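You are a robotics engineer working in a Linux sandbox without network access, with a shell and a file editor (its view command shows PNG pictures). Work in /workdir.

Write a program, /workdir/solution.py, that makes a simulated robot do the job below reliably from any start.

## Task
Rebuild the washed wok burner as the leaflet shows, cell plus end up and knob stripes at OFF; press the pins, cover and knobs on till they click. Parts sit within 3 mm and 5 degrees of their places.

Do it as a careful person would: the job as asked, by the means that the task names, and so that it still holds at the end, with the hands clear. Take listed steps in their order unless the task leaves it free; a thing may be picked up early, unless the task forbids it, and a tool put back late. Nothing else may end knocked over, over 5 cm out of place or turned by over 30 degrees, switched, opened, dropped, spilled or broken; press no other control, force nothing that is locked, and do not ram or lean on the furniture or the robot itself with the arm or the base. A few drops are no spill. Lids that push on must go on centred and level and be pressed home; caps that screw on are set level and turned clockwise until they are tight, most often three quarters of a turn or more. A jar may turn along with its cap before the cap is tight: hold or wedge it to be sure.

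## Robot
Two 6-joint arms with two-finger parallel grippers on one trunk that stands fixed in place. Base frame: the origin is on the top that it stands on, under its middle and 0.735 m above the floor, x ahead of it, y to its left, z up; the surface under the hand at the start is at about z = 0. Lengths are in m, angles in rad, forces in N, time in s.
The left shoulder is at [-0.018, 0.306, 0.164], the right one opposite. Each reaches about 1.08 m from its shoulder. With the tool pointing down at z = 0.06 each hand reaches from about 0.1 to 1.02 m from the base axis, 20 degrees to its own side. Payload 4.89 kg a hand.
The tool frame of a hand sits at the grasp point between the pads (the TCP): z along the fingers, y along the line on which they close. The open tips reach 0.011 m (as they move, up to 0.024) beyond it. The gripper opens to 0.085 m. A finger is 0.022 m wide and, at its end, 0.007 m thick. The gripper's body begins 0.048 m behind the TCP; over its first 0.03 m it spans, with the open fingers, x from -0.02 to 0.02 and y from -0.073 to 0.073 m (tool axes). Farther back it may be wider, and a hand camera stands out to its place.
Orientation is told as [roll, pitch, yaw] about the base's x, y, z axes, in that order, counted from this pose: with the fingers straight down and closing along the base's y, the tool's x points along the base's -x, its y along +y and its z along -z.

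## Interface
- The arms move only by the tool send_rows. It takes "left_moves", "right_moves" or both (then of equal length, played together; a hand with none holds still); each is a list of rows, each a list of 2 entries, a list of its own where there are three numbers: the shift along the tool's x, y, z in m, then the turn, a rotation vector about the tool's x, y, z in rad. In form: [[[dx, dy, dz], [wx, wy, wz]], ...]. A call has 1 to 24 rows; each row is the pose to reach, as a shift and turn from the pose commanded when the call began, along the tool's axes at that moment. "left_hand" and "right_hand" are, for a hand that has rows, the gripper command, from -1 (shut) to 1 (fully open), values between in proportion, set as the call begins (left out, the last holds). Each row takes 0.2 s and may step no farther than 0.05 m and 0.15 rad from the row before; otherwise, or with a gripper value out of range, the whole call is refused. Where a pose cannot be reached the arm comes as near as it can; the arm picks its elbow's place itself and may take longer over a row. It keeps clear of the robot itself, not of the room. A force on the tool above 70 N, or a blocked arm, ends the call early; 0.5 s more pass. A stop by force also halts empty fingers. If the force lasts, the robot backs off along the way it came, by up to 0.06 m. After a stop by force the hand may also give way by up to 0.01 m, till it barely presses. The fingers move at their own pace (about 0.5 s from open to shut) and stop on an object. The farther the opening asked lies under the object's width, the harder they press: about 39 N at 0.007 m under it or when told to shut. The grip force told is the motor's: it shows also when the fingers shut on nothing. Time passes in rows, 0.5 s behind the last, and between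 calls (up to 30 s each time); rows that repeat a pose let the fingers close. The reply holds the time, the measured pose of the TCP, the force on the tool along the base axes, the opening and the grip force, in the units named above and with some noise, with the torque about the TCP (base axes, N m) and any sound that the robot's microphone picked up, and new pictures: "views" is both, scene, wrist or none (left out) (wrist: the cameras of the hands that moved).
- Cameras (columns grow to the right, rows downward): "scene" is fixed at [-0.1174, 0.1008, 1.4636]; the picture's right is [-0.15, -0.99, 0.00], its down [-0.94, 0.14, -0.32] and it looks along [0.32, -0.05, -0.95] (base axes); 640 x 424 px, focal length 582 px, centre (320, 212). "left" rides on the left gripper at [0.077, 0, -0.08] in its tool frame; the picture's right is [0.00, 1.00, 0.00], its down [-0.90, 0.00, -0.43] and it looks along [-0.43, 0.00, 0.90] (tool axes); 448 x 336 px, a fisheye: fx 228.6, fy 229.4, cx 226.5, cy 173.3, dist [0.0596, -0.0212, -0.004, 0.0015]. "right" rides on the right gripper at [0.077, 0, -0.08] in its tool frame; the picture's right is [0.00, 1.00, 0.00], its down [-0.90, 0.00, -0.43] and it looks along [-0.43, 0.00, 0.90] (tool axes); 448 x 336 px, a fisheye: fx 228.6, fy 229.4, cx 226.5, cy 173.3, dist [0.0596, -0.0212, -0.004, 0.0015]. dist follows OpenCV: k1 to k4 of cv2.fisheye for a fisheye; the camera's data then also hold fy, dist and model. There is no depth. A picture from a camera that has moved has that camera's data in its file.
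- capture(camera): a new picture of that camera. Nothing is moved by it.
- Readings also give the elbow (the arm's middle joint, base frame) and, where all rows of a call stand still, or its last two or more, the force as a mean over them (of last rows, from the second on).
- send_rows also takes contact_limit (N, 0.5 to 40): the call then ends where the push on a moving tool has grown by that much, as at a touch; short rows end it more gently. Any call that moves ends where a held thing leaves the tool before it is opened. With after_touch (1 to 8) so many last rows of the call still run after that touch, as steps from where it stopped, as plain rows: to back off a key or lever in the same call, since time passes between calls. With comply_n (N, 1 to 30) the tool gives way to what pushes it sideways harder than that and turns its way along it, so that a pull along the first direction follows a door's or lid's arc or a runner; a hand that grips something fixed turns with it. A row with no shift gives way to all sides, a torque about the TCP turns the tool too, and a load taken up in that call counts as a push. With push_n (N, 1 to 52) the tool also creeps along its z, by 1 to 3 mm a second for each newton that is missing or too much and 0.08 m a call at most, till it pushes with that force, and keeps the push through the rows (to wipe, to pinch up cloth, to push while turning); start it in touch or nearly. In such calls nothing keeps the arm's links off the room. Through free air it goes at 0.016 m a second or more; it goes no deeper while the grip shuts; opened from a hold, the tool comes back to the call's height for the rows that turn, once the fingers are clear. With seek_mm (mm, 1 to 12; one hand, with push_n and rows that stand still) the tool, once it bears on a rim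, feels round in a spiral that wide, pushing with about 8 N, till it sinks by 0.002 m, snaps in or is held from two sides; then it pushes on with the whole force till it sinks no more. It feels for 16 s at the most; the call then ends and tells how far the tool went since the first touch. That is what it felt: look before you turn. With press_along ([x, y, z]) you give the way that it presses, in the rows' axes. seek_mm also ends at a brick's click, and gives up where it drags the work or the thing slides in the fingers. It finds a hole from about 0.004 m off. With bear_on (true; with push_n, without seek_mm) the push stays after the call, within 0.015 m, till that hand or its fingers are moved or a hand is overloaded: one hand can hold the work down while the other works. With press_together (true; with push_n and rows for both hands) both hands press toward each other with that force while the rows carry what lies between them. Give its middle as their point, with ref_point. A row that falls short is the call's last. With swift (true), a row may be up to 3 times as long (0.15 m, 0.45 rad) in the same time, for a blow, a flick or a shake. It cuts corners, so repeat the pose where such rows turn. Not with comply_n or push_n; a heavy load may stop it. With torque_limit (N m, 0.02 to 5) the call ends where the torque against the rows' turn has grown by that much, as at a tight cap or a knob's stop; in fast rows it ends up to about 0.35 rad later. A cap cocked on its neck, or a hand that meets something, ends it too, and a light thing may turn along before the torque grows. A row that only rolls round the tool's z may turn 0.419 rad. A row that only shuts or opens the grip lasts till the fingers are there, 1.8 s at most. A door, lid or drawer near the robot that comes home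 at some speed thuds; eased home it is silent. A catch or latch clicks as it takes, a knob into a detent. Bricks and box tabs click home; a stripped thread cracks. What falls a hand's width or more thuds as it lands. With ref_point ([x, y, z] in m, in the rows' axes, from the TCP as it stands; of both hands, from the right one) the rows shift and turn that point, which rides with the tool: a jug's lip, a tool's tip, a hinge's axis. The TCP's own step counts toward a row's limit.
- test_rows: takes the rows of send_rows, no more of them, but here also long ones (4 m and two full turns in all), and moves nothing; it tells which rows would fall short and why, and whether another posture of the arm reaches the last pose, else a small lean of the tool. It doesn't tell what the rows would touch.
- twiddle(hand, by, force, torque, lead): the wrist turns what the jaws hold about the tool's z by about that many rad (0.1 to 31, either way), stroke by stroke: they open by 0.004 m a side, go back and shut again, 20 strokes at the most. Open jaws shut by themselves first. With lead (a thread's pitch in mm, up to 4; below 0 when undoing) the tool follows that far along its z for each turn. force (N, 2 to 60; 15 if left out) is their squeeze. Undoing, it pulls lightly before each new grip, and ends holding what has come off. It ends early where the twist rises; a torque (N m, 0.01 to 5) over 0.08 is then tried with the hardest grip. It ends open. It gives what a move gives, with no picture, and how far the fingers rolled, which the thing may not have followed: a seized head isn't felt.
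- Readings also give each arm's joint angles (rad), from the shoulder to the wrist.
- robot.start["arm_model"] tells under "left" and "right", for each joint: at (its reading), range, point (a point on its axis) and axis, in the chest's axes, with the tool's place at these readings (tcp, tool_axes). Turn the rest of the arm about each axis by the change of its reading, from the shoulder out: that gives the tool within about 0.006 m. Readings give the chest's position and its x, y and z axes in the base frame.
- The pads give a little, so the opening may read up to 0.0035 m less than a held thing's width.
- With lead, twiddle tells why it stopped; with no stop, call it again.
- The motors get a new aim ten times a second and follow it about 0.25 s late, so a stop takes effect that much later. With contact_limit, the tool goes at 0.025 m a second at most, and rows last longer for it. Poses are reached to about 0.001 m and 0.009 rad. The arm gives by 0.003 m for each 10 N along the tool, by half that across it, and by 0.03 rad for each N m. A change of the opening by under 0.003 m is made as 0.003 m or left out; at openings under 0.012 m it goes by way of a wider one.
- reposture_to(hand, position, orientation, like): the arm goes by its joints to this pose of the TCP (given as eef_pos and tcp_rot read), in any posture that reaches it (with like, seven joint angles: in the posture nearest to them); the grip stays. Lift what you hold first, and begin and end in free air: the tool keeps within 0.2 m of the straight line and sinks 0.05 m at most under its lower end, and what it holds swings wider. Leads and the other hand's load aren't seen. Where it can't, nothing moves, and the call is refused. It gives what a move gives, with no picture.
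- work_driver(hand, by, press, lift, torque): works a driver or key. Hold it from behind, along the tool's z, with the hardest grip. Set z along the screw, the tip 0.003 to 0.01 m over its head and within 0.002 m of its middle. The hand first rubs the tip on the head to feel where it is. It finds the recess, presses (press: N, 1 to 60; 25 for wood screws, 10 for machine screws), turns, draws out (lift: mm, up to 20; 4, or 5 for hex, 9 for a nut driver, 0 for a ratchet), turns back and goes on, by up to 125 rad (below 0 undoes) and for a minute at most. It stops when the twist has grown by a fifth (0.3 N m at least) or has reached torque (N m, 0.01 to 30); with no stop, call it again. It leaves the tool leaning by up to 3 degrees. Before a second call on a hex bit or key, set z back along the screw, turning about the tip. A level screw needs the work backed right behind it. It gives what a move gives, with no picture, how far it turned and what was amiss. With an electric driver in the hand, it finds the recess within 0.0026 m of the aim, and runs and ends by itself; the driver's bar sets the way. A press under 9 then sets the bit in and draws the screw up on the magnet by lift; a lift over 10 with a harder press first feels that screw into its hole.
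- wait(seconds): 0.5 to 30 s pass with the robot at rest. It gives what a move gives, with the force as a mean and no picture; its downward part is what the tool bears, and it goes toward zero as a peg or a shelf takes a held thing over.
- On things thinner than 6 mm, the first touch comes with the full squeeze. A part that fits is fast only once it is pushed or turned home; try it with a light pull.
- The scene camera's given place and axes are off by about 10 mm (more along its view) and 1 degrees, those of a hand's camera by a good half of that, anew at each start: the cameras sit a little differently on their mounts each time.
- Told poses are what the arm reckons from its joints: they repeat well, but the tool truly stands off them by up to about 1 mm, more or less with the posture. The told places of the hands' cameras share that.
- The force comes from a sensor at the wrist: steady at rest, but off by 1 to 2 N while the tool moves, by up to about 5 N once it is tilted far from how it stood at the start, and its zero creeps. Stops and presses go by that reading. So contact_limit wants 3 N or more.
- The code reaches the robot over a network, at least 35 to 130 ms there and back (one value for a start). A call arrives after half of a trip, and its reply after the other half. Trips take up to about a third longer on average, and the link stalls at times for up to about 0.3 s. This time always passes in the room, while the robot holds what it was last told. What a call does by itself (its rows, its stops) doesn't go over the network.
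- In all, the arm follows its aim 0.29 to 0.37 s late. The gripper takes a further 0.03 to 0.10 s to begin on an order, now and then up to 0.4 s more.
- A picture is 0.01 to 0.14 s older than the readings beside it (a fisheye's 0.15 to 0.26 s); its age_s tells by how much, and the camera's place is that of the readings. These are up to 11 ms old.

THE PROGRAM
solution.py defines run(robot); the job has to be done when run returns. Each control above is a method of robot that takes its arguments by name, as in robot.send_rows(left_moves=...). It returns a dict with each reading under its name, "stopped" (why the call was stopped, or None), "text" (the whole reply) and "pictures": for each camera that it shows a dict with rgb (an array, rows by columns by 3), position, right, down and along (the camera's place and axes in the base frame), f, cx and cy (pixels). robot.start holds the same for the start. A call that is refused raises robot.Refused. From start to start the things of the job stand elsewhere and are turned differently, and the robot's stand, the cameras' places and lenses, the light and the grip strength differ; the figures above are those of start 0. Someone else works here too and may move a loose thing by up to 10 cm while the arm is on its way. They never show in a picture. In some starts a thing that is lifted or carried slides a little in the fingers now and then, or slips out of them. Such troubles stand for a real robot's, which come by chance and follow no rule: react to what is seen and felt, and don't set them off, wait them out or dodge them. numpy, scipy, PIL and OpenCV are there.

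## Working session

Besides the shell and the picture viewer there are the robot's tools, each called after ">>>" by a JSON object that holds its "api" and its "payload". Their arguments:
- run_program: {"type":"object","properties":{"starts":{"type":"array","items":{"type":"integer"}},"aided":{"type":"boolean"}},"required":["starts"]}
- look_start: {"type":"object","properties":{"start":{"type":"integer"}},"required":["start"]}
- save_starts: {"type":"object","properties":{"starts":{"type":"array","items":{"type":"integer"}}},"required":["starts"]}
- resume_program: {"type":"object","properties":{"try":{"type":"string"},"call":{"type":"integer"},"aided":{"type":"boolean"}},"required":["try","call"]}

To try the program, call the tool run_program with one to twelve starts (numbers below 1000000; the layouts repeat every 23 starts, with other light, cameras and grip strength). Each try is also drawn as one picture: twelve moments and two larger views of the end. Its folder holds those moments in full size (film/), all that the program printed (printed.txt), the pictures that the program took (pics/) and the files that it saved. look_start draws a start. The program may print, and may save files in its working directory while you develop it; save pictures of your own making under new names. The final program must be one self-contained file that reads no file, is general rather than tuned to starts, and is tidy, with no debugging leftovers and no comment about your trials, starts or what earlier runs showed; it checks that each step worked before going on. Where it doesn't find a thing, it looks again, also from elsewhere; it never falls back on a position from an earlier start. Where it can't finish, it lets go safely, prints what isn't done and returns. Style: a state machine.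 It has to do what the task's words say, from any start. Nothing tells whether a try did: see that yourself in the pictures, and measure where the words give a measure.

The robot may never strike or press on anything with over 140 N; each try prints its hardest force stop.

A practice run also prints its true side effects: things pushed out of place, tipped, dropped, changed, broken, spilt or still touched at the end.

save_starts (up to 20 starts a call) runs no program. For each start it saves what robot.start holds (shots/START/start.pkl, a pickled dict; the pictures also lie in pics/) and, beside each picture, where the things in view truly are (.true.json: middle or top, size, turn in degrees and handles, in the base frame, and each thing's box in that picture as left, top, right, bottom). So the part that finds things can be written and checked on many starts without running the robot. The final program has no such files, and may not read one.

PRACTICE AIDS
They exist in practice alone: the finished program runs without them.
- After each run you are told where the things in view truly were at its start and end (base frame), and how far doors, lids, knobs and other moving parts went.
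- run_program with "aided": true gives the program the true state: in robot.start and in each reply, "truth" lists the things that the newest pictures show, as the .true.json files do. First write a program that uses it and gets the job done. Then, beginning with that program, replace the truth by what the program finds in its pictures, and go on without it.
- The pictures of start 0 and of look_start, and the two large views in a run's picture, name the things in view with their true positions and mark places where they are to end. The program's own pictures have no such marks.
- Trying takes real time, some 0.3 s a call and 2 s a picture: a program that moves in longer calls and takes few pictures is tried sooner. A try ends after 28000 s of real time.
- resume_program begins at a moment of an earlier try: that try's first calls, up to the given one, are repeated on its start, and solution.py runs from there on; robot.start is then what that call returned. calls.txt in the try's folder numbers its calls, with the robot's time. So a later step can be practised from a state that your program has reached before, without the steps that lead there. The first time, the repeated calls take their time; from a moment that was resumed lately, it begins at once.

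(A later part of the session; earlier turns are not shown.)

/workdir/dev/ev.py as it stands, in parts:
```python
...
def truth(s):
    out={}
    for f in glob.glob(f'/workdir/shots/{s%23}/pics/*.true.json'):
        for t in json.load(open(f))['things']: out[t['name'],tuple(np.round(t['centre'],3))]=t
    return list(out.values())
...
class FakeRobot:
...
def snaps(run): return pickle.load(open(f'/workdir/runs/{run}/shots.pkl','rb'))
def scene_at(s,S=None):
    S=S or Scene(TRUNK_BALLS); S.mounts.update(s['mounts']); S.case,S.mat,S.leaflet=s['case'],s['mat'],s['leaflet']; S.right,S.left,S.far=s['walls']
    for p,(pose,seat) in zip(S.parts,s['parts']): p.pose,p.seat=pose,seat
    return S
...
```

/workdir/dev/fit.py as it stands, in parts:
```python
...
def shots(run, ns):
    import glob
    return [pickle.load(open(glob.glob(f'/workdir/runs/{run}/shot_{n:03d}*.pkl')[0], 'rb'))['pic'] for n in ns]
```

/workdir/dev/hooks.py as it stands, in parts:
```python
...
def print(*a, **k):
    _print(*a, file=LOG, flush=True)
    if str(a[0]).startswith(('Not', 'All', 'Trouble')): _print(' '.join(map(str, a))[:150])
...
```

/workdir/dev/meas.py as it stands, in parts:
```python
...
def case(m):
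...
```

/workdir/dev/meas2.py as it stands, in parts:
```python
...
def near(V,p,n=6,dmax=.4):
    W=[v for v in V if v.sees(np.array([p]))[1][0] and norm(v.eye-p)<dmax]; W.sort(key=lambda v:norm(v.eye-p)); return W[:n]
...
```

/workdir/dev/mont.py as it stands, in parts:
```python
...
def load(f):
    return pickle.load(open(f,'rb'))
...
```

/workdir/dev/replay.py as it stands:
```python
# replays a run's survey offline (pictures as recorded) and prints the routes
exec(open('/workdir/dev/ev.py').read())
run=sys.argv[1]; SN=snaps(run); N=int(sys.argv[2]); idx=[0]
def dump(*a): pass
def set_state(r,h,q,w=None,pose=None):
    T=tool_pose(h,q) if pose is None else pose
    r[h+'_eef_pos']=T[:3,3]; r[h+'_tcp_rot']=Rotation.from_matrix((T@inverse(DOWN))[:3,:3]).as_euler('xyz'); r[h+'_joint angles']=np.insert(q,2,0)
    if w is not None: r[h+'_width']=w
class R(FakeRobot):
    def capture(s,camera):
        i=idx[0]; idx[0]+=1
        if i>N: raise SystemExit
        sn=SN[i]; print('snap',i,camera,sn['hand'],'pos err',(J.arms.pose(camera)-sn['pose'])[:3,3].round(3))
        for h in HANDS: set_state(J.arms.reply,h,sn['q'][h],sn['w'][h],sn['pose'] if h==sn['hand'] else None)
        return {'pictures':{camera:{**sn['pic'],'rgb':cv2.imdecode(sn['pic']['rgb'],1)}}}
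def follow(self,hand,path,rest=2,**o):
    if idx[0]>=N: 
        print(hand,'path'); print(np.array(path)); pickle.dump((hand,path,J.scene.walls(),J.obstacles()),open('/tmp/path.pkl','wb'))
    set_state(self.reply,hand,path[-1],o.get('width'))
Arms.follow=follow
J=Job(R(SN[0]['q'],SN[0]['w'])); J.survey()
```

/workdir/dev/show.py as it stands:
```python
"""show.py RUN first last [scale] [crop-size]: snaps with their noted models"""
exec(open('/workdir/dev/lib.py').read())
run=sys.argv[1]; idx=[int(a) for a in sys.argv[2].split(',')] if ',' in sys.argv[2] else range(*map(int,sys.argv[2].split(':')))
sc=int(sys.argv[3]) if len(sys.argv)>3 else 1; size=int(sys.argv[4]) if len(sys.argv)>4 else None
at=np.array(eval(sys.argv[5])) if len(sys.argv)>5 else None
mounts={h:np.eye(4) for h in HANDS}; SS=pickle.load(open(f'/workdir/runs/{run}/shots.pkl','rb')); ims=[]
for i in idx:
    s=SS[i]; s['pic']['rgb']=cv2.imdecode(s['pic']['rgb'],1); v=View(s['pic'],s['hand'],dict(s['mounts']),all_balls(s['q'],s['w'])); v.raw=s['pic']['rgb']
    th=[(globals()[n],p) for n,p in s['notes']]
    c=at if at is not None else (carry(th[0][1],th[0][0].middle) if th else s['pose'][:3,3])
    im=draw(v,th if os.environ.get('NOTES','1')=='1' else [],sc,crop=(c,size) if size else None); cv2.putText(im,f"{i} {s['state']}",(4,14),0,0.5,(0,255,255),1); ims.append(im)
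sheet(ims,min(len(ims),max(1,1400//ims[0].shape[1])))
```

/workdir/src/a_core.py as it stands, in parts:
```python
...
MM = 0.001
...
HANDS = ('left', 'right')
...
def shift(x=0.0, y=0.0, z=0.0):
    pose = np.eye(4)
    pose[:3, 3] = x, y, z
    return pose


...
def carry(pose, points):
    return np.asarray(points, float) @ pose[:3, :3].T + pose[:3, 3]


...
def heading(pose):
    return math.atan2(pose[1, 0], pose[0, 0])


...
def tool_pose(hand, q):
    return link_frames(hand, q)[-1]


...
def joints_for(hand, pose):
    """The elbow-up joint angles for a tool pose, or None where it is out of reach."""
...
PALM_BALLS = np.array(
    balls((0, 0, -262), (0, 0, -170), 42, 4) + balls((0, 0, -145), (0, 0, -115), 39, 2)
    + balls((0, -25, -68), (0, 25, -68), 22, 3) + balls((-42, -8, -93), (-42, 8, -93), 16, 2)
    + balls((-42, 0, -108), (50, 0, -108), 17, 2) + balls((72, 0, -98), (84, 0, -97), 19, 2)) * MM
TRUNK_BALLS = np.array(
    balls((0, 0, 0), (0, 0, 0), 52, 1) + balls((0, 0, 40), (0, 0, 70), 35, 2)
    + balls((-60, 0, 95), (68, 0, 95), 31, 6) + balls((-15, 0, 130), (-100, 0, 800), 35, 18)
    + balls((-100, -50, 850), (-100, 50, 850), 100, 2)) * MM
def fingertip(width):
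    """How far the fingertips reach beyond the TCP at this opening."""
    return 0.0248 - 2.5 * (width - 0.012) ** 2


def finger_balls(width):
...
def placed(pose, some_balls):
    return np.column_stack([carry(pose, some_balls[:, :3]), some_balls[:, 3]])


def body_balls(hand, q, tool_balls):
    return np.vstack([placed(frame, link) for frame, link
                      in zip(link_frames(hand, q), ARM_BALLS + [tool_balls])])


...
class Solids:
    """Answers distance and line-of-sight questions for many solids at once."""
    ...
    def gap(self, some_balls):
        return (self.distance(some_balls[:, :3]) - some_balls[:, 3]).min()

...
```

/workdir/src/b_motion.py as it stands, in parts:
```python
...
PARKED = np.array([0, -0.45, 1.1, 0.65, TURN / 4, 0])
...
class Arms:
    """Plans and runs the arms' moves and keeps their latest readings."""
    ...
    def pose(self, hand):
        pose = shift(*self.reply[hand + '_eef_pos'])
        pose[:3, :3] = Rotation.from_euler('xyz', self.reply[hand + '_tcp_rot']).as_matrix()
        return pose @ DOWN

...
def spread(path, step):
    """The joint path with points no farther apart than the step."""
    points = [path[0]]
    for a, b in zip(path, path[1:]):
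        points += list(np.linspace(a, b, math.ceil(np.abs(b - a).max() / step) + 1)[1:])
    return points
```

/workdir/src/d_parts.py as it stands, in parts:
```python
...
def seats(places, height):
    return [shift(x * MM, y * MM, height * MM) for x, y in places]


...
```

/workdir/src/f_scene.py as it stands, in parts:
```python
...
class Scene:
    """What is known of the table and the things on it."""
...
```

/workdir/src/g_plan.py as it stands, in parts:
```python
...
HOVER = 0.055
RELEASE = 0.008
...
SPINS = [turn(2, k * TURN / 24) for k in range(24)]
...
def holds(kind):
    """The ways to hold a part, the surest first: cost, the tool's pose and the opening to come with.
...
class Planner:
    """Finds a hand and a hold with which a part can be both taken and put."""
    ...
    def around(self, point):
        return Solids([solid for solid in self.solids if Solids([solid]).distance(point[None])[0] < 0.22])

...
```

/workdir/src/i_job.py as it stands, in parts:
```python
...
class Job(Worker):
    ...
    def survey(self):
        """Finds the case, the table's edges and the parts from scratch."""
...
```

```bash
cd /workdir && cat > /tmp/t.py <<'EOF'
exec(open('/workdir/dev/ev.py').read())
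hand,path,walls,obs=pickle.load(open('/tmp/path.pkl','rb'))
for q in spread(path,0.2):
    B=body_balls(hand,q,PALM_BALLS); lo=(B[:,:3]-B[:,3:]); hi=B[:,:3]+B[:,3:]
    print(q[:3],'minx',lo[:,0].min().round(3),lo[:,0].argmin(),'miny',lo[:,1].min().round(3),lo[:,1].argmin(),'wallgap',Solids(walls).gap(B[4:]).round(3),'tool',tool_pose(hand,q)[:3,3])
# extents seen in all the other runs
import collections
for f in sorted(glob.glob('/workdir/runs/014_*/shots.pkl')):
    S=pickle.load(open(f,'rb')); out=[]
    for h in HANDS:
        out.append((min((lambda B:(B[:,0]-B[:,3]).min())(body_balls(h,s['q'][h],PALM_BALLS)) for s in S), max(s['q'][h][0] for s in S), min(s['q'][h][0] for s in S)))
    print(f[14:25],np.round(out,2).tolist(), np.round(S[-1]['walls'],3))
EOF
python3 /tmp/t.py
```

```text
[ 0.497 -0.412  2.323] minx -0.217 20 miny -0.534 17 wallgap 0.208 tool [ 0.207 -0.271  0.171]
[ 0.497 -0.412  2.323] minx -0.217 20 miny -0.534 17 wallgap 0.208 tool [ 0.207 -0.271  0.171]
[ 0.669 -0.415  2.322] minx -0.223 20 miny -0.562 17 wallgap 0.18 tool [ 0.178 -0.248  0.172]
[ 0.842 -0.418  2.321] minx -0.222 20 miny -0.588 17 wallgap 0.154 tool [ 0.146 -0.232  0.173]
[ 1.014 -0.421  2.32 ] minx -0.214 20 miny -0.61 17 wallgap 0.132 tool [ 0.111 -0.221  0.174]
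[ 1.186 -0.424  2.319] minx -0.199 20 miny -0.629 17 wallgap 0.113 tool [ 0.076 -0.216  0.175]
[ 1.358 -0.427  2.318] minx -0.178 20 miny -0.643 17 wallgap 0.099 tool [ 0.04  -0.218  0.176]
[ 1.531 -0.43   2.317] minx -0.159 7 miny -0.653 17 wallgap 0.089 tool [ 0.006 -0.226  0.177]
[ 1.719 -0.451  2.328] minx -0.163 38 miny -0.682 20 wallgap 0.06 tool [-0.028 -0.247  0.177]
[ 1.908 -0.472  2.338] minx -0.207 38 miny -0.708 20 wallgap 0.034 tool [-0.057 -0.274  0.177]
[ 2.097 -0.493  2.348] minx -0.241 38 miny -0.725 20 wallgap 0.017 tool [-0.078 -0.305  0.177]
[ 2.285 -0.513  2.358] minx -0.263 38 miny -0.731 20 wallgap 0.011 tool [-0.093 -0.339  0.176]
[ 2.474 -0.534  2.369] minx -0.273 38 miny -0.726 20 wallgap 0.016 tool [-0.099 -0.373  0.176]
014_start24 [[-0.31, 1.9, -2.41], [-0.35, 1.28, -0.13]] [-0.54   0.872  0.746]
014_start25 [[-0.21, 1.11, -0.28], [-0.34, 2.44, -2.41]] [-0.842  0.572  0.746]
014_start26 [[-0.24, 1.1, -0.84], [-0.3, 1.27, -2.71]] [-0.742  0.668  0.742]
014_start28 [[-0.31, 2.2, -1.03], [-0.27, 1.89, -2.59]] [-0.742  0.67   0.746]
014_start33 [[-0.32, 1.2, -2.51], [-0.31, 1.11, -0.38]] [-0.588  0.822  0.746]
014_start35 [[-0.24, 2.0, -1.81], [-0.32, 1.33, -0.94]] [-0.642  0.768  0.746]
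014_start37 [[-0.37, 2.5, -2.31], [-0.28, 1.21, -0.27]] [-0.542  0.872  0.746]
014_start38 [[-0.24, 1.25, 0.01], [-0.32, 2.17, -2.46]] [-0.84   0.574  0.746]
014_start39 [[-0.3, 2.31, -1.93], [-0.3, 1.29, -0.28]] [-0.542  0.872  0.746]
014_start40 [[-0.28, 1.64, -2.47], [-0.25, 1.2, -0.72]] [-0.59   0.822  0.746]
014_start46 [[-0.28, 1.9, -2.74], [-0.32, 1.21, -1.53]] [-0.642  0.772  0.746]
014_start68 [[-0.24, 1.18, -0.62], [-0.31, 2.19, -2.62]] [-0.84   0.572  0.746]
```

View /workdir/runs/014_start28/film/02_74s.png

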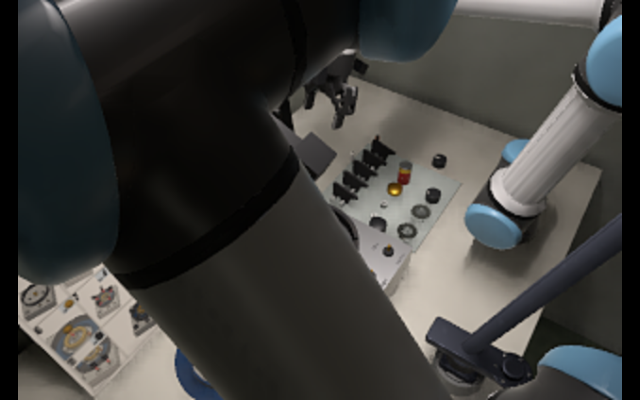

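```bash
cd /workdir
cat > /tmp/why.py <<'EOF'
exec(open('/workdir/dev/ev.py').read())
import collections
run,name=sys.argv[1],sys.argv[2]; SN=snaps(run)
k=next(i for i,p in enumerate(Scene(TRUNK_BALLS).parts) if name in p.kind.name)
s=[s for s in SN if s['parts'][k][0] is not None][-1]; S=scene_at(s); part=S.parts[k]; kind=part.kind
print(part.pose, part.middle, S.case[:2,3], heading(S.case), s['walls'])
A=Arms(FakeRobot({h:PARKED for h in HANDS})); P=Planner(A,S,part); goal=S.case@kind.seats[0]
def why(hand,pose,near,fingers):
    if pose[2,2]>-0.4: return 'flat'
    gaps=[near.gap(placed(shift(z=h)@pose,fingers)) for h in (0,.012,.03)]
    if min(gaps)<0.8*MM: return 'fingers'
    J=[joints_for(hand,shift(z=h)@pose) for h in (0,HOVER,HOVER+.04)]
    if any(q is None for q in J): return 'ik'
    g,sp=np.min([P.gauges[hand](q,PALM_BALLS,fingers) for q in J],0)
    return 'gap' if g<.005 else f'spare' if sp<.004 else 'ok'
ap,ag=P.around(part.middle),P.around(goal[:3,3]); closed=finger_balls(kind.thickness*MM); rel=np.vstack([closed,finger_balls(kind.thickness*MM+RELEASE)])
for extra,hold,opening in holds(kind):
    op=np.vstack([closed,finger_balls(opening)])
    t={h:collections.Counter(why(h,part.pose@sp@hold,ap,op) for sp in SPINS) for h in HANDS}
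    if all(set(c)<={'flat','fingers'} for c in t.values()) or opening>kind.thickness*MM+0.01: continue
    p={h:collections.Counter(why(h,goal@sp@hold,ag,rel) for sp in SPINS) for h in HANDS}
    f=lambda c:{k:v for k,v in c.items() if k not in('flat','fingers')}
    print(round(extra,1),'lean',round(math.asin(hold[0,2]),1),(carry(hold,[0,0,fingertip(kind.thickness*MM)])/MM).round(),'take',[f(c) for c in t.values()],'put',[f(c) for c in p.values()])
EOF
python3 /tmp/why.py 014_start39 copper; python3 /tmp/why.py 014_start37 copper; python3 /tmp/why.py 014_start33 cover | cut -c1-220 | tail -32
```

```text
[[ 1.     0.012  0.     0.321]
 [-0.012  1.    -0.    -0.011]
 [-0.     0.     1.     0.008]
 [ 0.     0.     0.     1.   ]] [ 0.321 -0.011  0.029] [0.378 0.172] 0.073365647850633 (np.float64(-0.542), np.float64(0.8720000000000003), np.float64(0.7460000000000001))
0.8 lean 0.0 [ 0.  0. 21.] take [{'ok': 23, 'ik': 1}, {'ok': 23, 'ik': 1}] put [{'ok': 23, 'ik': 1}, {'ok': 23, 'ik': 1}]
1.2 lean -0.2 [-5.  0. 23.] take [{'ok': 23, 'ik': 1}, {'ok': 23, 'ik': 1}] put [{'ok': 23, 'ik': 1}, {'ok': 23, 'ik': 1}]
1.2 lean 0.2 [ 5.  0. 23.] take [{'ok': 23, 'ik': 1}, {'ok': 23, 'ik': 1}] put [{'ok': 23, 'ik': 1}, {'ok': 23, 'ik': 1}]
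1.4 lean 0.0 [ 0.  0. 24.] take [{'ok': 23, 'ik': 1}, {'ok': 23, 'ik': 1}] put [{'ok': 23, 'ik': 1}, {'ok': 23, 'ik': 1}]
1.4 lean 0.0 [ 0.  0. 18.] take [{'ok': 23, 'ik': 1}, {'ok': 23, 'ik': 1}] put [{}, {}]
1.4 lean -0.2 [ 0.  0. 23.] take [{'ok': 23, 'ik': 1}, {'ok': 23, 'ik': 1}] put [{'ok': 23, 'ik': 1}, {'ok': 23, 'ik': 1}]
1.4 lean 0.2 [ 0.  0. 23.] take [{'ok': 23, 'ik': 1}, {'ok': 23, 'ik': 1}] put [{'ok': 23, 'ik': 1}, {'ok': 23, 'ik': 1}]
1.6 lean -0.2 [ 5.  0. 23.] take [{'ok': 23, 'ik': 1}, {'ok': 23, 'ik': 1}] put [{'ok': 23, 'ik': 1}, {'ok': 23, 'ik': 1}]
1.6 lean 0.2 [-5.  0. 23.] take [{'ok': 23, 'ik': 1}, {'ok': 23, 'ik': 1}] put [{'ok': 23, 'ik': 1}, {'ok': 23, 'ik': 1}]
1.8 lean -0.2 [-5.  0. 20.] take [{'ok': 23, 'ik': 1}, {'ok': 23, 'ik': 1}] put [{'ok': 8}, {'ok': 8}]
1.8 lean 0.2 [ 5.  0. 20.] take [{'ok': 23, 'ik': 1}, {'ok': 23, 'ik': 1}] put [{'ok': 8}, {'ok': 7, 'ik': 1}]
1.8 lean -0.4 [-5.  0. 25.] take [{'ok': 18}, {'ok': 17, 'ik': 1}] put [{'ok': 23, 'ik': 1}, {'ok': 23, 'ik': 1}]
1.8 lean 0.4 [ 5.  0. 25.] take [{'ok': 14, 'ik': 1, 'gap': 3}, {'ok': 15, 'gap': 3}] put [{'ok': 23, 'ik': 1}, {'ok': 23, 'ik': 1}]
1.9 lean -0.2 [-5.  0. 26.] take [{'ok': 23, 'ik': 1}, {'ok': 23, 'ik': 1}] put [{'ok': 23, 'ik': 1}, {'ok': 23, 'ik': 1}]
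1.9 lean 0.2 [ 5.  0. 26.] take [{'ok': 23, 'ik': 1}, {'ok': 23, 'ik': 1}] put [{'ok': 23, 'ik': 1}, {'ok': 23, 'ik': 1}]
2.0 lean -0.2 [ 0.  0. 20.] take [{'ok': 23, 'ik': 1}, {'ok': 23, 'ik': 1}] put [{'ok': 8}, {'ok': 8}]
2.0 lean 0.2 [ 0.  0. 20.] take [{'ok': 23, 'ik': 1}, {'ok': 23, 'ik': 1}] put [{'ok': 8}, {'ok': 7, 'ik': 1}]
2.1 lean -0.4 [ 0.  0. 25.] take [{'ok': 16}, {'ok': 15, 'ik': 1}] put [{'ok': 23, 'ik': 1}, {'ok': 23, 'ik': 1}]
2.1 lean 0.4 [ 0.  0. 25.] take [{'ok': 13, 'ik': 1, 'gap': 2}, {'ok': 14, 'gap': 2}] put [{'ok': 23, 'ik': 1}, {'ok': 23, 'ik': 1}]
2.2 lean -0.2 [ 5.  0. 20.] take [{'ok': 18}, {'ok': 17, 'ik': 1}] put [{'ok': 9}, {'ok': 9}]
2.2 lean 0.2 [-5.  0. 20.] take [{'ok': 17, 'ik': 1}, {'ok': 18}] put [{'ok': 9}, {'ok': 8, 'ik': 1}]
2.4 lean -0.6 [-4.  0. 27.] take [{'ok': 12}, {'ok': 11, 'ik': 1}] put [{'ok': 23, 'ik': 1}, {'ok': 23, 'ik': 1}]
2.4 lean 0.6 [ 4.  0. 27.] take [{'ok': 9, 'ik': 2, 'gap': 1}, {'ok': 11, 'gap': 1}] put [{'ok': 22, 'ik': 2}, {'ok': 22, 'ik': 2}]
2.4 lean -0.4 [-5.  0. 22.] take [{'ok': 16}, {'ok': 15, 'ik': 1}] put [{'ok': 10}, {'ok': 10}]
2.4 lean 0.4 [ 5.  0. 22.] take [{'ok': 12, 'ik': 1, 'gap': 3}, {'ok': 13, 'gap': 3}] put [{'ok': 10}, {'ok': 9, 'ik': 1}]
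2.5 lean -0.2 [ 0.  0. 26.] take [{'ok': 23, 'ik': 1}, {'ok': 23, 'ik': 1}] put [{'ok': 23, 'ik': 1}, {'ok': 23, 'ik': 1}]
2.5 lean 0.2 [ 0.  0. 26.] take [{'ok': 23, 'ik': 1}, {'ok': 23, 'ik': 1}] put [{'ok': 23, 'ik': 1}, {'ok': 23, 'ik': 1}]
2.6 lean -0.4 [ 0.  0. 22.] take [{'ok': 15}, {'ok': 14, 'ik': 1}] put [{'ok': 8}, {'ok': 8}]
2.6 lean 0.4 [ 0.  0. 22.] take [{'ok': 12, 'ik': 1, 'gap': 2}, {'ok': 13, 'gap': 2}] put [{'ok': 8}, {'ok': 7, 'ik': 1}]
2.8 lean 0.0 [ 0.  0. 11.] take [{'ok': 23, 'ik': 1}, {'ok': 23, 'ik': 1}] put [{}, {}]
2.8 lean -0.4 [ 5.  0. 22.] take [{'ok': 13}, {'ok': 12, 'ik': 1}] put [{'ok': 9}, {'ok': 9}]
2.8 lean 0.4 [-5.  0. 22.] take [{'ok': 12, 'ik': 1}, {'ok': 13}] put [{'ok': 9}, {'ok': 8, 'ik': 1}]
2.9 lean -0.4 [-5.  0. 28.] take [{'ok': 23, 'ik': 1}, {'ok': 23, 'ik': 1}] put [{'ok': 23, 'ik': 1}, {'ok': 23, 'ik': 1}]
2.9 lean 0.4 [ 5.  0. 28.] take [{'ok': 19, 'ik': 1, 'gap': 4}, {'ok': 20, 'ik': 2, 'gap': 2}] put [{'ok': 23, 'ik': 1}, {'ok': 23, 'ik': 1}]
3.0 lean -0.6 [-4.  0. 24.] take [{'ok': 12}, {'ok': 11, 'ik': 1}] put [{'ok': 11}, {'ok': 11}]
3.0 lean 0.6 [ 4.  0. 24.] take [{'ok': 9, 'ik': 2, 'gap': 1}, {'ok': 11, 'gap': 1}] put [{'ok': 11}, {'ok': 9, 'ik': 2}]
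3.1 lean -0.2 [ 5.  0. 26.] take [{'ok': 23, 'ik': 1}, {'ok': 23, 'ik': 1}] put [{'ok': 23, 'ik': 1}, {'ok': 23, 'ik': 1}]
3.1 lean 0.2 [-5.  0. 26.] take [{'ok': 23, 'ik': 1}, {'ok': 23, 'ik': 1}] put [{'ok': 23, 'ik': 1}, {'ok': 23, 'ik': 1}]
3.1 lean -0.4 [ 5.  0. 25.] take [{'ok': 14}, {'ok': 13, 'ik': 1}] put [{'ok': 23, 'ik': 1}, {'ok': 23, 'ik': 1}]
3.1 lean 0.4 [-5.  0. 25.] take [{'ok': 13, 'ik': 1}, {'ok': 14}] put [{'ok': 23, 'ik': 1}, {'ok': 23, 'ik': 1}]
3.1 lean -0.8 [-3.  0. 29.] take [{'ok': 12}, {'ok': 11, 'ik': 1}] put [{'ok': 21, 'spare': 2, 'ik': 1}, {'ok': 23, 'ik': 1}]
3.1 lean 0.8 [ 3.  0. 29.] take [{'ok': 8, 'ik': 3, 'gap': 1}, {'ok': 8, 'gap': 4}] put [{'ok': 19, 'ik': 3, 'spare': 2}, {'ok': 21, 'ik': 3}]
3.2 lean -0.2 [-5.  0. 13.] take [{'ok': 17, 'ik': 1}, {'ok': 17, 'ik': 1}] put [{}, {}]
3.2 lean 0.2 [ 5.  0. 13.] take [{'ok': 16, 'ik': 1, 'gap': 1}, {'ok': 17, 'gap': 1}] put [{}, {}]
3.2 lean -0.6 [ 0.  0. 24.] take [{'ok': 12}, {'ok': 11, 'ik': 1}] put [{'ok': 9}, {'ok': 9}]
3.2 lean 0.6 [ 0.  0. 24.] take [{'ok': 9, 'ik': 2, 'gap': 1}, {'ok': 11, 'gap': 1}] put [{'ok': 9}, {'ok': 7, 'ik': 2}]
3.4 lean -0.2 [ 0.  0. 13.] take [{'ok': 16}, {'ok': 15, 'ik': 1}] put [{}, {}]
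3.4 lean 0.2 [ 0.  0. 13.] take [{'ok': 14, 'ik': 1, 'gap': 1}, {'ok': 15, 'gap': 1}] put [{}, {}]
3.5 lean -0.6 [ 0.  0. 27.] take [{'ok': 12}, {'ok': 11, 'ik': 1}] put [{'ok': 23, 'ik': 1}, {'ok': 23, 'ik': 1}]
3.5 lean 0.6 [ 0.  0. 27.] take [{'ok': 9, 'ik': 2, 'gap': 1}, {'ok': 11, 'gap': 1}] put [{'ok': 22, 'ik': 2}, {'ok': 22, 'ik': 2}]
3.6 lean -0.2 [ 5.  0. 13.] take [{'ok': 14}, {'ok': 13, 'ik': 1}] put [{'ok': 2}, {'ok': 2}]
3.6 lean 0.2 [-5.  0. 13.] take [{'ok': 12, 'ik': 1, 'gap': 1}, {'ok': 13, 'gap': 1}] put [{'ok': 2}, {'ok': 2}]
3.6 lean -0.8 [-3.  0. 26.] take [{'ok': 12}, {'ok': 11, 'ik': 1}] put [{'ok': 10, 'spare': 1}, {'ok': 11}]
3.6 lean 0.8 [ 3.  0. 26.] take [{'ok': 8, 'ik': 3, 'gap': 1}, {'ok': 8, 'gap': 4}] put [{'ok': 7, 'gap': 4}, {'ok': 5, 'gap': 3, 'ik': 3}]
3.8 lean -0.4 [-5.  0. 15.] take [{'ok': 12, 'gap': 1}, {'ok': 11, 'gap': 1, 'ik': 1}] put [{}, {}]
3.8 lean 0.4 [ 5.  0. 15.] take [{'ok': 11, 'ik': 1, 'gap': 1}, {'ok': 12, 'gap': 1}] put [{}, {}]
3.9 lean -0.4 [ 0.  0. 28.] take [{'ok': 23, 'ik': 1}, {'ok': 23, 'ik': 1}] put [{'ok': 23, 'ik': 1}, {'ok': 23, 'ik': 1}]
3.9 lean 0.4 [ 0.  0. 28.] take [{'ok': 19, 'ik': 1, 'gap': 4}, {'ok': 20, 'ik': 2, 'gap': 2}] put [{'ok': 23, 'ik': 1}, {'ok': 23, 'ik': 1}]
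4.0 lean -0.6 [-4.  0. 30.] take [{'ok': 13}, {'ok': 12, 'ik': 1}] put [{'ok': 23, 'ik': 1}, {'ok': 23, 'ik': 1}]
4.0 lean 0.6 [ 4.  0. 30.] take [{'ok': 11, 'ik': 2}, {'ok': 13}] put [{'ok': 22, 'ik': 2}, {'ok': 22, 'ik': 2}]
4.0 lean -0.4 [ 0.  0. 15.] take [{'ok': 12}, {'ok': 11, 'ik': 1}] put [{'ok': 1}, {'ok': 1}]
4.0 lean 0.4 [ 0.  0. 15.] take [{'ok': 11, 'ik': 1}, {'ok': 12}] put [{'ok': 1}, {'ok': 1}]
4.0 lean -1.0 [-3.  0. 30.] take [{'spare': 2, 'ok': 6, 'gap': 3}, {'ok': 7, 'ik': 1, 'gap': 3}] put [{'ok': 19, 'gap': 1, 'ik': 4}, {'ok': 18, 'ik': 3, 'gap': 1, 'spare': 2}]
4.0 lean 1.0 [ 3.  0. 30.] take [{'spare': 1, 'ok': 1, 'gap': 6, 'ik': 3}, {'ok': 2, 'gap': 9}] put [{'ok': 8, 'gap': 10, 'ik': 6}, {'ok': 11, 'gap': 10, 'ik': 3}]
4.2 lean -0.8 [ 0.  0. 26.] take [{'ok': 12}, {'ok': 11, 'ik': 1}] put [{'ok': 7, 'spare': 2}, {'ok': 9}]
4.2 lean 0.8 [ 0.  0. 26.] take [{'ok': 8, 'ik': 3, 'gap': 1}, {'ok': 8, 'gap': 4}] put [{'gap': 4, 'ok': 4, 'spare': 1}, {'gap': 3, 'ik': 3, 'ok': 3}]
4.2 lean -0.4 [ 5.  0. 15.] take [{'ok': 12}, {'ok': 11, 'ik': 1}] put [{'ok': 3}, {'ok': 3}]
4.2 lean 0.4 [-5.  0. 15.] take [{'ok': 11, 'ik': 1}, {'ok': 12}] put [{'ok': 3}, {'ok': 3}]
4.2 lean -1.0 [-3.  0. 27.] take [{'spare': 2, 'ok': 6, 'gap': 3}, {'ok': 7, 'ik': 1, 'gap': 3}] put [{'ok': 6, 'gap': 1, 'ik': 2}, {'ok': 6, 'ik': 2, 'gap': 1}]
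4.2 lean 1.0 [ 3.  0. 27.] take [{'spare': 1, 'ok': 1, 'gap': 6, 'ik': 3}, {'ok': 2, 'gap': 9}] put [{'ok': 2, 'gap': 5, 'ik': 2}, {'ok': 2, 'ik': 3, 'gap': 4}]
4.2 lean -0.6 [ 4.  0. 24.] take [{'ok': 12}, {'ok': 11, 'ik': 1}] put [{'ok': 9}, {'ok': 9}]
4.2 lean 0.6 [-4.  0. 24.] take [{'ok': 9, 'ik': 2, 'gap': 1}, {'ok': 10, 'gap': 2}] put [{'ok': 9}, {'ok': 7, 'ik': 2}]
4.4 lean -0.6 [-4.  0. 17.] take [{'ok': 11}, {'ok': 10, 'ik': 1}] put [{'ok': 2}, {'ok': 2}]
4.4 lean 0.6 [ 4.  0. 17.] take [{'ok': 8, 'ik': 2, 'gap': 1}, {'ok': 9, 'gap': 2}] put [{'ok': 2}, {'ok': 2}]
4.6 lean -0.6 [ 0.  0. 17.] take [{'ok': 12}, {'ok': 11, 'ik': 1}] put [{'ok': 5}, {'ok': 5}]
4.6 lean 0.6 [ 0.  0. 17.] take [{'ok': 9, 'ik': 2, 'gap': 1}, {'ok': 10, 'gap': 2}] put [{'ok': 5}, {'ik': 1, 'ok': 4}]
4.8 lean -0.8 [ 0.  0. 29.] take [{'ok': 12}, {'ok': 11, 'ik': 1}] put [{'ok': 21, 'spare': 2, 'ik': 1}, {'ok': 23, 'ik': 1}]
4.8 lean 0.8 [ 0.  0. 29.] take [{'ok': 8, 'ik': 3, 'gap': 1}, {'ok': 8, 'gap': 4}] put [{'ok': 19, 'ik': 3, 'spare': 2}, {'ok': 21, 'ik': 3}]
4.8 lean -0.6 [ 4.  0. 17.] take [{'ok': 12}, {'ok': 11, 'ik': 1}] put [{'ok': 6}, {'ok': 6}]
4.8 lean 0.6 [-4.  0. 17.] take [{'ok': 9, 'ik': 2, 'gap': 1}, {'ok': 10, 'gap': 2}] put [{'ok': 6}, {'ik': 2, 'ok': 4}]
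4.9 lean -0.8 [-3.  0. 32.] take [{'ok': 12}, {'ok': 11, 'ik': 1}] put [{'ok': 21, 'spare': 2, 'ik': 1}, {'ok': 23, 'ik': 1}]
4.9 lean 0.8 [ 3.  0. 32.] take [{'ok': 8, 'ik': 3, 'gap': 1}, {'ok': 8, 'gap': 4}] put [{'ok': 19, 'ik': 3, 'spare': 2}, {'ok': 21, 'ik': 3}]
5.0 lean -0.8 [-3.  0. 19.] take [{'ok': 11, 'gap': 1}, {'ok': 10, 'ik': 1, 'gap': 1}] put [{'ok': 3}, {'ok': 3}]
5.0 lean 0.8 [ 3.  0. 19.] take [{'ok': 7, 'gap': 2, 'ik': 3}, {'ok': 7, 'gap': 5}] put [{'ok': 2, 'gap': 1}, {'ik': 1, 'ok': 1, 'gap': 1}]
5.2 lean -0.8 [ 0.  0. 19.] take [{'ok': 11, 'gap': 1}, {'ok': 10, 'ik': 1, 'gap': 1}] put [{'ok': 5}, {'ok': 5}]
5.2 lean 0.8 [ 0.  0. 19.] take [{'ok': 7, 'gap': 2, 'ik': 3}, {'ok': 7, 'gap': 5}] put [{'gap': 3, 'ok': 2}, {'ik': 2, 'ok': 1, 'gap': 2}]
5.3 lean -1.0 [ 0.  0. 27.] take [{'spare': 2, 'ok': 6, 'gap': 3}, {'ok': 7, 'ik': 1, 'gap': 3}] put [{'ok': 5, 'gap': 1, 'ik': 2}, {'ok': 5, 'ik': 2, 'gap': 1}]
5.3 lean 1.0 [ 0.  0. 27.] take [{'spare': 1, 'ok': 1, 'gap': 6, 'ik': 3}, {'ok': 2, 'gap': 9}] put [{'gap': 6, 'ik': 2}, {'gap': 5, 'ik': 3}]
5.4 lean -0.8 [ 3.  0. 19.] take [{'ok': 11, 'gap': 1}, {'ok': 10, 'ik': 1, 'gap': 1}] put [{'ok': 6}, {'ok': 6}]
5.4 lean 0.8 [-3.  0. 19.] take [{'ok': 6, 'gap': 3, 'ik': 3}, {'ok': 6, 'gap': 6}] put [{'gap': 5, 'ok': 1}, {'ik': 3, 'ok': 1, 'gap': 2}]
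5.6 lean -1.0 [-3.  0. 20.] take [{'spare': 2, 'ok': 6, 'gap': 3}, {'spare': 1, 'ok': 6, 'ik': 1, 'gap': 3}] put [{'ok': 3, 'gap': 1, 'ik': 1}, {'ik': 2, 'ok': 2, 'gap': 1}]
5.6 lean 1.0 [ 3.  0. 20.] take [{'gap': 8, 'ik': 3}, {'gap': 11}] put [{'gap': 4, 'ik': 1}, {'ik': 2, 'gap': 3}]
5.8 lean -0.8 [ 3.  0. 26.] take [{'ok': 12}, {'ok': 11, 'ik': 1}] put [{'ok': 7, 'spare': 1, 'ik': 1}, {'ok': 9}]
5.8 lean 0.8 [-3.  0. 26.] take [{'ok': 8, 'ik': 3, 'gap': 1}, {'ok': 8, 'gap': 4}] put [{'gap': 5, 'ok': 3, 'ik': 1}, {'gap': 3, 'ik': 3, 'ok': 3}]
5.8 lean -1.0 [ 0.  0. 20.] take [{'spare': 2, 'ok': 5, 'gap': 4}, {'spare': 1, 'ok': 5, 'ik': 1, 'gap': 4}] put [{'ok': 2, 'gap': 1, 'ik': 1}, {'ik': 1, 'ok': 2, 'gap': 1}]
5.8 lean 1.0 [ 0.  0. 20.] take [{'gap': 8, 'ik': 3}, {'gap': 11}] put [{'gap': 3, 'ik': 1}, {'ik': 1, 'gap': 3}]
5.8 lean -1.0 [-3.  0. 33.] take [{'ok': 7, 'spare': 2, 'gap': 3}, {'ok': 8, 'ik': 1, 'gap': 3}] put [{'ok': 19, 'gap': 1, 'ik': 4}, {'ok': 18, 'ik': 3, 'gap': 1, 'spare': 2}]
5.8 lean 1.0 [ 3.  0. 33.] take [{'spare': 1, 'ok': 1, 'gap': 7, 'ik': 3}, {'ok': 2, 'gap': 10}] put [{'ok': 8, 'gap': 9, 'ik': 6, 'spare': 1}, {'ok': 11, 'gap': 9, 'ik': 3, 'spare': 1}]
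6.3 lean -1.0 [ 3.  0. 20.] take [{'spare': 2, 'ok': 5, 'gap': 4}, {'spare': 2, 'ok': 4, 'ik': 1, 'gap': 4}] put [{'ok': 2}, {'ok': 2}]
6.3 lean 1.0 [-3.  0. 20.] take [{'gap': 8, 'ik': 3}, {'gap': 11}] put [{'gap': 2}, {'ik': 1, 'gap': 1}]
3.0 lean -0.6 [-4.  0. 10.] take [{'spare': 20, 'gap': 3, 'ik': 1}, {'spare': 18, 'gap': 3, 'ik': 3}] put [{'ok': 9, 'spare': 3, 'ik': 6}, {'ok': 7, 'spare': 10, 'ik': 1}]
3.0 lean 0.6 [ 4.  0. 10.] take [{'spare': 18, 'ik': 2, 'gap': 4}, {'spare': 16, 'ik': 5, 'gap': 3}] put [{'ik': 8, 'ok': 7, 'spare': 3}, {'spare': 10, 'ok': 5, 'gap': 1, 'ik': 2}]
3.3 lean -0.6 [ 0.  0. 10.] take [{'spare': 19, 'gap': 4, 'ik': 1}, {'spare': 15, 'gap': 4, 'ik': 5}] put [{'spare': 3, 'ik': 6, 'ok': 8}, {'ok': 6, 'spare': 10, 'ik': 1}]
3.3 lean 0.6 [ 0.  0. 10.] take [{'spare': 18, 'ik': 2, 'gap': 4}, {'spare': 14, 'ik': 7, 'gap': 3}] put [{'ik': 8, 'ok': 6, 'spare': 3}, {'spare': 10, 'ok': 4, 'gap': 1, 'ik': 2}]
3.3 lean -0.4 [-5.  0. 14.] take [{'spare': 23, 'ik': 1}, {'spare': 23, 'ik': 1}] put [{'ok': 14, 'spare': 6, 'ik': 1}, {'ok': 10, 'spare': 10, 'ik': 1}]
3.3 lean 0.4 [ 5.  0. 14.] take [{'spare': 20, 'ik': 2, 'gap': 2}, {'spare': 20, 'gap': 2, 'ik': 2}] put [{'ok': 12, 'ik': 2, 'spare': 7}, {'spare': 10, 'ok': 9, 'ik': 2}]
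3.5 lean -0.2 [ 5.  0. 12.] take [{'spare': 23, 'ik': 1}, {'spare': 23, 'ik': 1}] put [{'ok': 21, 'ik': 1}, {'ok': 12, 'spare': 9, 'ik': 1}]
3.5 lean 0.2 [-5.  0. 12.] take [{'spare': 22, 'ik': 2}, {'spare': 22, 'ik': 2}] put [{'ok': 20, 'ik': 2}, {'spare': 10, 'ok': 11, 'ik': 1}]
3.5 lean -0.4 [ 5.  0. 11.] take [{'spare': 23, 'ik': 1}, {'spare': 23, 'ik': 1}] put [{'ok': 12, 'spare': 5, 'ik': 2}, {'ok': 8, 'spare': 10, 'ik': 1}]
3.5 lean 0.4 [-5.  0. 11.] take [{'spare': 18, 'ik': 2, 'gap': 4}, {'spare': 19, 'gap': 3, 'ik': 2}] put [{'ok': 10, 'ik': 4, 'spare': 5}, {'spare': 10, 'ok': 7, 'ik': 2}]
3.5 lean -0.8 [-3.  0. 15.] take [{'gap': 2, 'spare': 15, 'ik': 1}, {'gap': 2, 'spare': 11, 'ik': 5}] put [{'ok': 6, 'spare': 3, 'ik': 6, 'gap': 1}, {'ok': 3, 'spare': 11, 'ik': 1, 'gap': 1}]
3.5 lean 0.8 [ 3.  0. 15.] take [{'gap': 6, 'spare': 10, 'ik': 2}, {'gap': 6, 'spare': 6, 'ik': 6}] put [{'ik': 7, 'ok': 6, 'spare': 3}, {'spare': 10, 'ok': 3, 'gap': 1, 'ik': 2}]
3.6 lean -0.8 [-3.  0. 12.] take [{'gap': 2, 'spare': 15, 'ik': 1}, {'gap': 2, 'spare': 11, 'ik': 5}] put [{'spare': 3, 'ik': 6, 'ok': 5}, {'ok': 2, 'spare': 11, 'ik': 1}]
3.6 lean 0.8 [ 3.  0. 12.] take [{'gap': 6, 'spare': 10, 'ik': 2}, {'gap': 6, 'spare': 6, 'ik': 6}] put [{'ik': 6, 'ok': 5, 'spare': 3}, {'spare': 10, 'ok': 2, 'ik': 2}]
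3.9 lean -0.6 [ 0.  0. 13.] take [{'spare': 20, 'gap': 3, 'ik': 1}, {'spare': 16, 'gap': 3, 'ik': 5}] put [{'ok': 9, 'spare': 3, 'ik': 6}, {'ok': 7, 'spare': 10, 'ik': 1}]
3.9 lean 0.6 [ 0.  0. 13.] take [{'spare': 18, 'ik': 2, 'gap': 4}, {'spare': 14, 'ik': 7, 'gap': 3}] put [{'ik': 8, 'ok': 7, 'spare': 3}, {'spare': 10, 'ok': 6, 'ik': 2}]
4.2 lean -1.0 [-3.  0. 13.] take [{'gap': 6, 'spare': 9, 'ik': 1}, {'gap': 6, 'spare': 5, 'ik': 5}] put [{'spare': 5, 'ik': 7, 'ok': 3}, {'ik': 5, 'spare': 9, 'ok': 1}]
4.2 lean 1.0 [ 3.  0. 13.] take [{'gap': 12, 'ik': 4}, {'gap': 10, 'ik': 6}] put [{'ik': 7, 'ok': 2, 'spare': 5, 'gap': 1}, {'spare': 10, 'gap': 1, 'ik': 4}]
4.3 lean -0.4 [ 0.  0. 14.] take [{'spare': 23, 'ik': 1}, {'spare': 23, 'ik': 1}] put [{'ok': 14, 'spare': 6, 'ik': 1}, {'ok': 10, 'spare': 10, 'ik': 1}]
4.3 lean 0.4 [ 0.  0. 14.] take [{'spare': 19, 'ik': 2, 'gap': 3}, {'spare': 20, 'gap': 2, 'ik': 2}] put [{'ok': 12, 'ik': 3, 'spare': 6}, {'spare': 10, 'ok': 9, 'ik': 2}]
4.4 lean -0.6 [-4.  0. 16.] take [{'spare': 21, 'gap': 2, 'ik': 1}, {'spare': 19, 'gap': 2, 'ik': 3}] put [{'ok': 10, 'spare': 4, 'ik': 5}, {'ok': 8, 'spare': 10, 'ik': 1}]
4.4 lean 0.6 [ 4.  0. 16.] take [{'spare': 18, 'ik': 2, 'gap': 4}, {'spare': 16, 'ik': 5, 'gap': 3}] put [{'spare': 4, 'ok': 8, 'ik': 7}, {'spare': 10, 'ok': 7, 'ik': 2}]
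4.4 lean -1.0 [-3.  0. 16.] take [{'gap': 5, 'spare': 11, 'ik': 1}, {'gap': 5, 'spare': 7, 'ik': 5}] put [{'spare': 5, 'ik': 7, 'ok': 4}, {'ik': 5, 'spare': 9, 'ok': 2}]
4.4 lean 1.0 [ 3.  0. 16.] take [{'gap': 13, 'ik': 4}, {'gap': 11, 'ik': 6}] put [{'ik': 7, 'ok': 2, 'spare': 5, 'gap': 2}, {'spare': 10, 'gap': 2, 'ik': 4}]
4.6 lean -0.8 [ 0.  0. 12.] take [{'gap': 2, 'spare': 15, 'ik': 1}, {'gap': 2, 'spare': 11, 'ik': 5}] put [{'ok': 6, 'spare': 2, 'ik': 7}, {'ok': 3, 'spare': 11, 'ik': 1}]
4.6 lean 0.8 [ 0.  0. 12.] take [{'gap': 6, 'spare': 10, 'ik': 2}, {'gap': 6, 'spare': 6, 'ik': 6}] put [{'ik': 7, 'ok': 6, 'spare': 2}, {'spare': 10, 'ok': 3, 'ik': 2}]
4.6 lean -0.6 [ 4.  0. 10.] take [{'spare': 17, 'gap': 3, 'ik': 1}, {'spare': 13, 'gap': 3, 'ik': 5}] put [{'spare': 3, 'ik': 6, 'ok': 7}, {'ok': 5, 'spare': 10, 'ik': 1}]
4.6 lean 0.6 [-4.  0. 10.] take [{'spare': 16, 'ik': 2, 'gap': 3}, {'spare': 12, 'ik': 6, 'gap': 3}] put [{'ik': 8, 'ok': 5, 'spare': 3}, {'spare': 10, 'ok': 2, 'gap': 2, 'ik': 2}]
5.3 lean -0.8 [-3.  0. 18.] take [{'gap': 2, 'spare': 15, 'ik': 1}, {'gap': 2, 'spare': 11, 'ik': 5}] put [{'ok': 7, 'spare': 3, 'ik': 6}, {'ok': 4, 'spare': 11, 'ik': 1}]
5.3 lean 0.8 [ 3.  0. 18.] take [{'gap': 6, 'spare': 10, 'ik': 2}, {'gap': 6, 'spare': 6, 'ik': 6}] put [{'ik': 7, 'ok': 6, 'spare': 3}, {'spare': 10, 'ok': 3, 'gap': 1, 'ik': 2}]
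5.7 lean -1.0 [ 0.  0. 13.] take [{'gap': 4, 'spare': 9}, {'gap': 4, 'spare': 4, 'ik': 5}] put [{'spare': 5, 'ik': 7, 'ok': 3, 'gap': 1}, {'ik': 5, 'spare': 9, 'ok': 1, 'gap': 1}]
5.7 lean 1.0 [ 0.  0. 13.] take [{'gap': 9, 'ik': 4}, {'gap': 7, 'ik': 6}] put [{'ik': 8, 'ok': 2, 'spare': 5, 'gap': 1}, {'spare': 10, 'gap': 2, 'ik': 4}]Traceback (most recent call last):
  File "/tmp/why.py", line 5, in <module>
    s=[s for s in SN if s['parts'][k][0] is not None][-1]; S=scene_at(s); part=S.parts[k]; kind=part.kind
      ~~~~~~~~~~~~~~~~~~~~~~~~~~~~~~~~~~~~~~~~~~~~~~~^^^^
IndexError: list index out of range
```

```bash
cd /workdir && grep -ln test_rows dev/*.py; grep -h -B3 -A8 test_rows $(grep -ln test_rows dev/*.py | tail -1) | head -50; ls runs | head -30 | tr '\n' ' '; for s in 10 12 18; do python3 - <<EOF
exec(open('/workdir/dev/ev.py').read())
print($s,[(t['name'][:12],np.round(t['centre'],3).tolist()) for t in truth($s) if t['centre'][0]<0.17])
EOF
done
```

```text
dev/base.py
dev/m2.py
    p0, R0 = b.pose(h)
    mv = [[(R0.T@(np.array(a)-p0)).tolist(), Rot.from_matrix(R0.T@B).as_rotvec().tolist()] for a, B in way]
    try:
        r = b.r.test_rows(**{h+'_moves': mv})
    except b.r.Refused as e:
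        return {'text': 'REFUSED '+str(e)}
    return r
def run(robot):
    b = Bot(robot)
    b.go('left', [0.40, 0.3, 0.28], down(0))
    r = test(b, 'left', [([0.40,0.3,0.1], down(0))]); print({k:v for k,v in r.items() if k!='truth'})
    r = test(b, 'left', [([0.196,0.298,0.25], down(0)), ([0.196,0.298,0.04], down(0))]); print({k:v for k,v in r.items() if k!='truth'})
002_start1 004_start0 005_start0 006_start1 007_start4 008_start1 009_start2 009_start22 009_start3 009_start5 010_start2 010_start5 011_start100 011_start101 011_start102 011_start103 011_start104 011_start105 011_start92 011_start93 011_start95 011_start96 011_start98 011_start99 012_start0 012_start1 012_start10 012_start11 012_start12 012_start13 10 [('cell cover', [0.095, -0.055, 0.011])]
12 [('cell cover', [0.043, -0.216, 0.011])]
18 [('burner head', [0.163, 0.296, 0.022]), ('cell cover', [0.065, -0.262, 0.011])]
```

```bash
cd /workdir && python3 dev/show.py 014_start33 "$(grep -A12 'Next: cell cover' runs/014_start33/trace.txt | grep -o 'snap [0-9]*' | head -4 | cut -d' ' -f2 | paste -sd,)" 1 448 2>&1 | tail -3; grep -A25 'Next: cell cover' runs/014_start33/trace.txt | head -30
```

```text
    Next: cell cover
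    -- reach 529.8
    plan cell cover None inf
Trouble with the cell cover: there is no way to grip it
    -- recover 529.8
    -- choose 529.8
    Next: cell cover
    -- search 529.8
    look left [ 0.19 -0.07  0.12] 4.78 79.7
    [snap 105 left]
    look left [0.09 0.07 0.12] 2.52 54.0
    [snap 106 left]
    look left [ 0.19 -0.14  0.12] 1.65 39.3
    [snap 107 left]
    cell cover 0.86 [ 94. -55.  10.] 0.0 TAKEN
    -- reach 548.8
    plan cell cover None inf
Trouble with the cell cover: there is no way to grip it
    -- recover 548.8
    -- choose 548.8
    Next: cell cover
    -- search 548.8
    look left [0.15 0.01 0.14] 3.4 60.9
    [snap 108 left]
    look left [ 0.11 -0.13  0.11] 2.7 47.9
    [snap 109 left]
    look left [0.01 0.1  0.12] 1.38 33.2
    [snap 110 left]
    cell cover 0.85 [ 94. -54.  10.] 0.0 TAKEN
    -- reach 567.0
```

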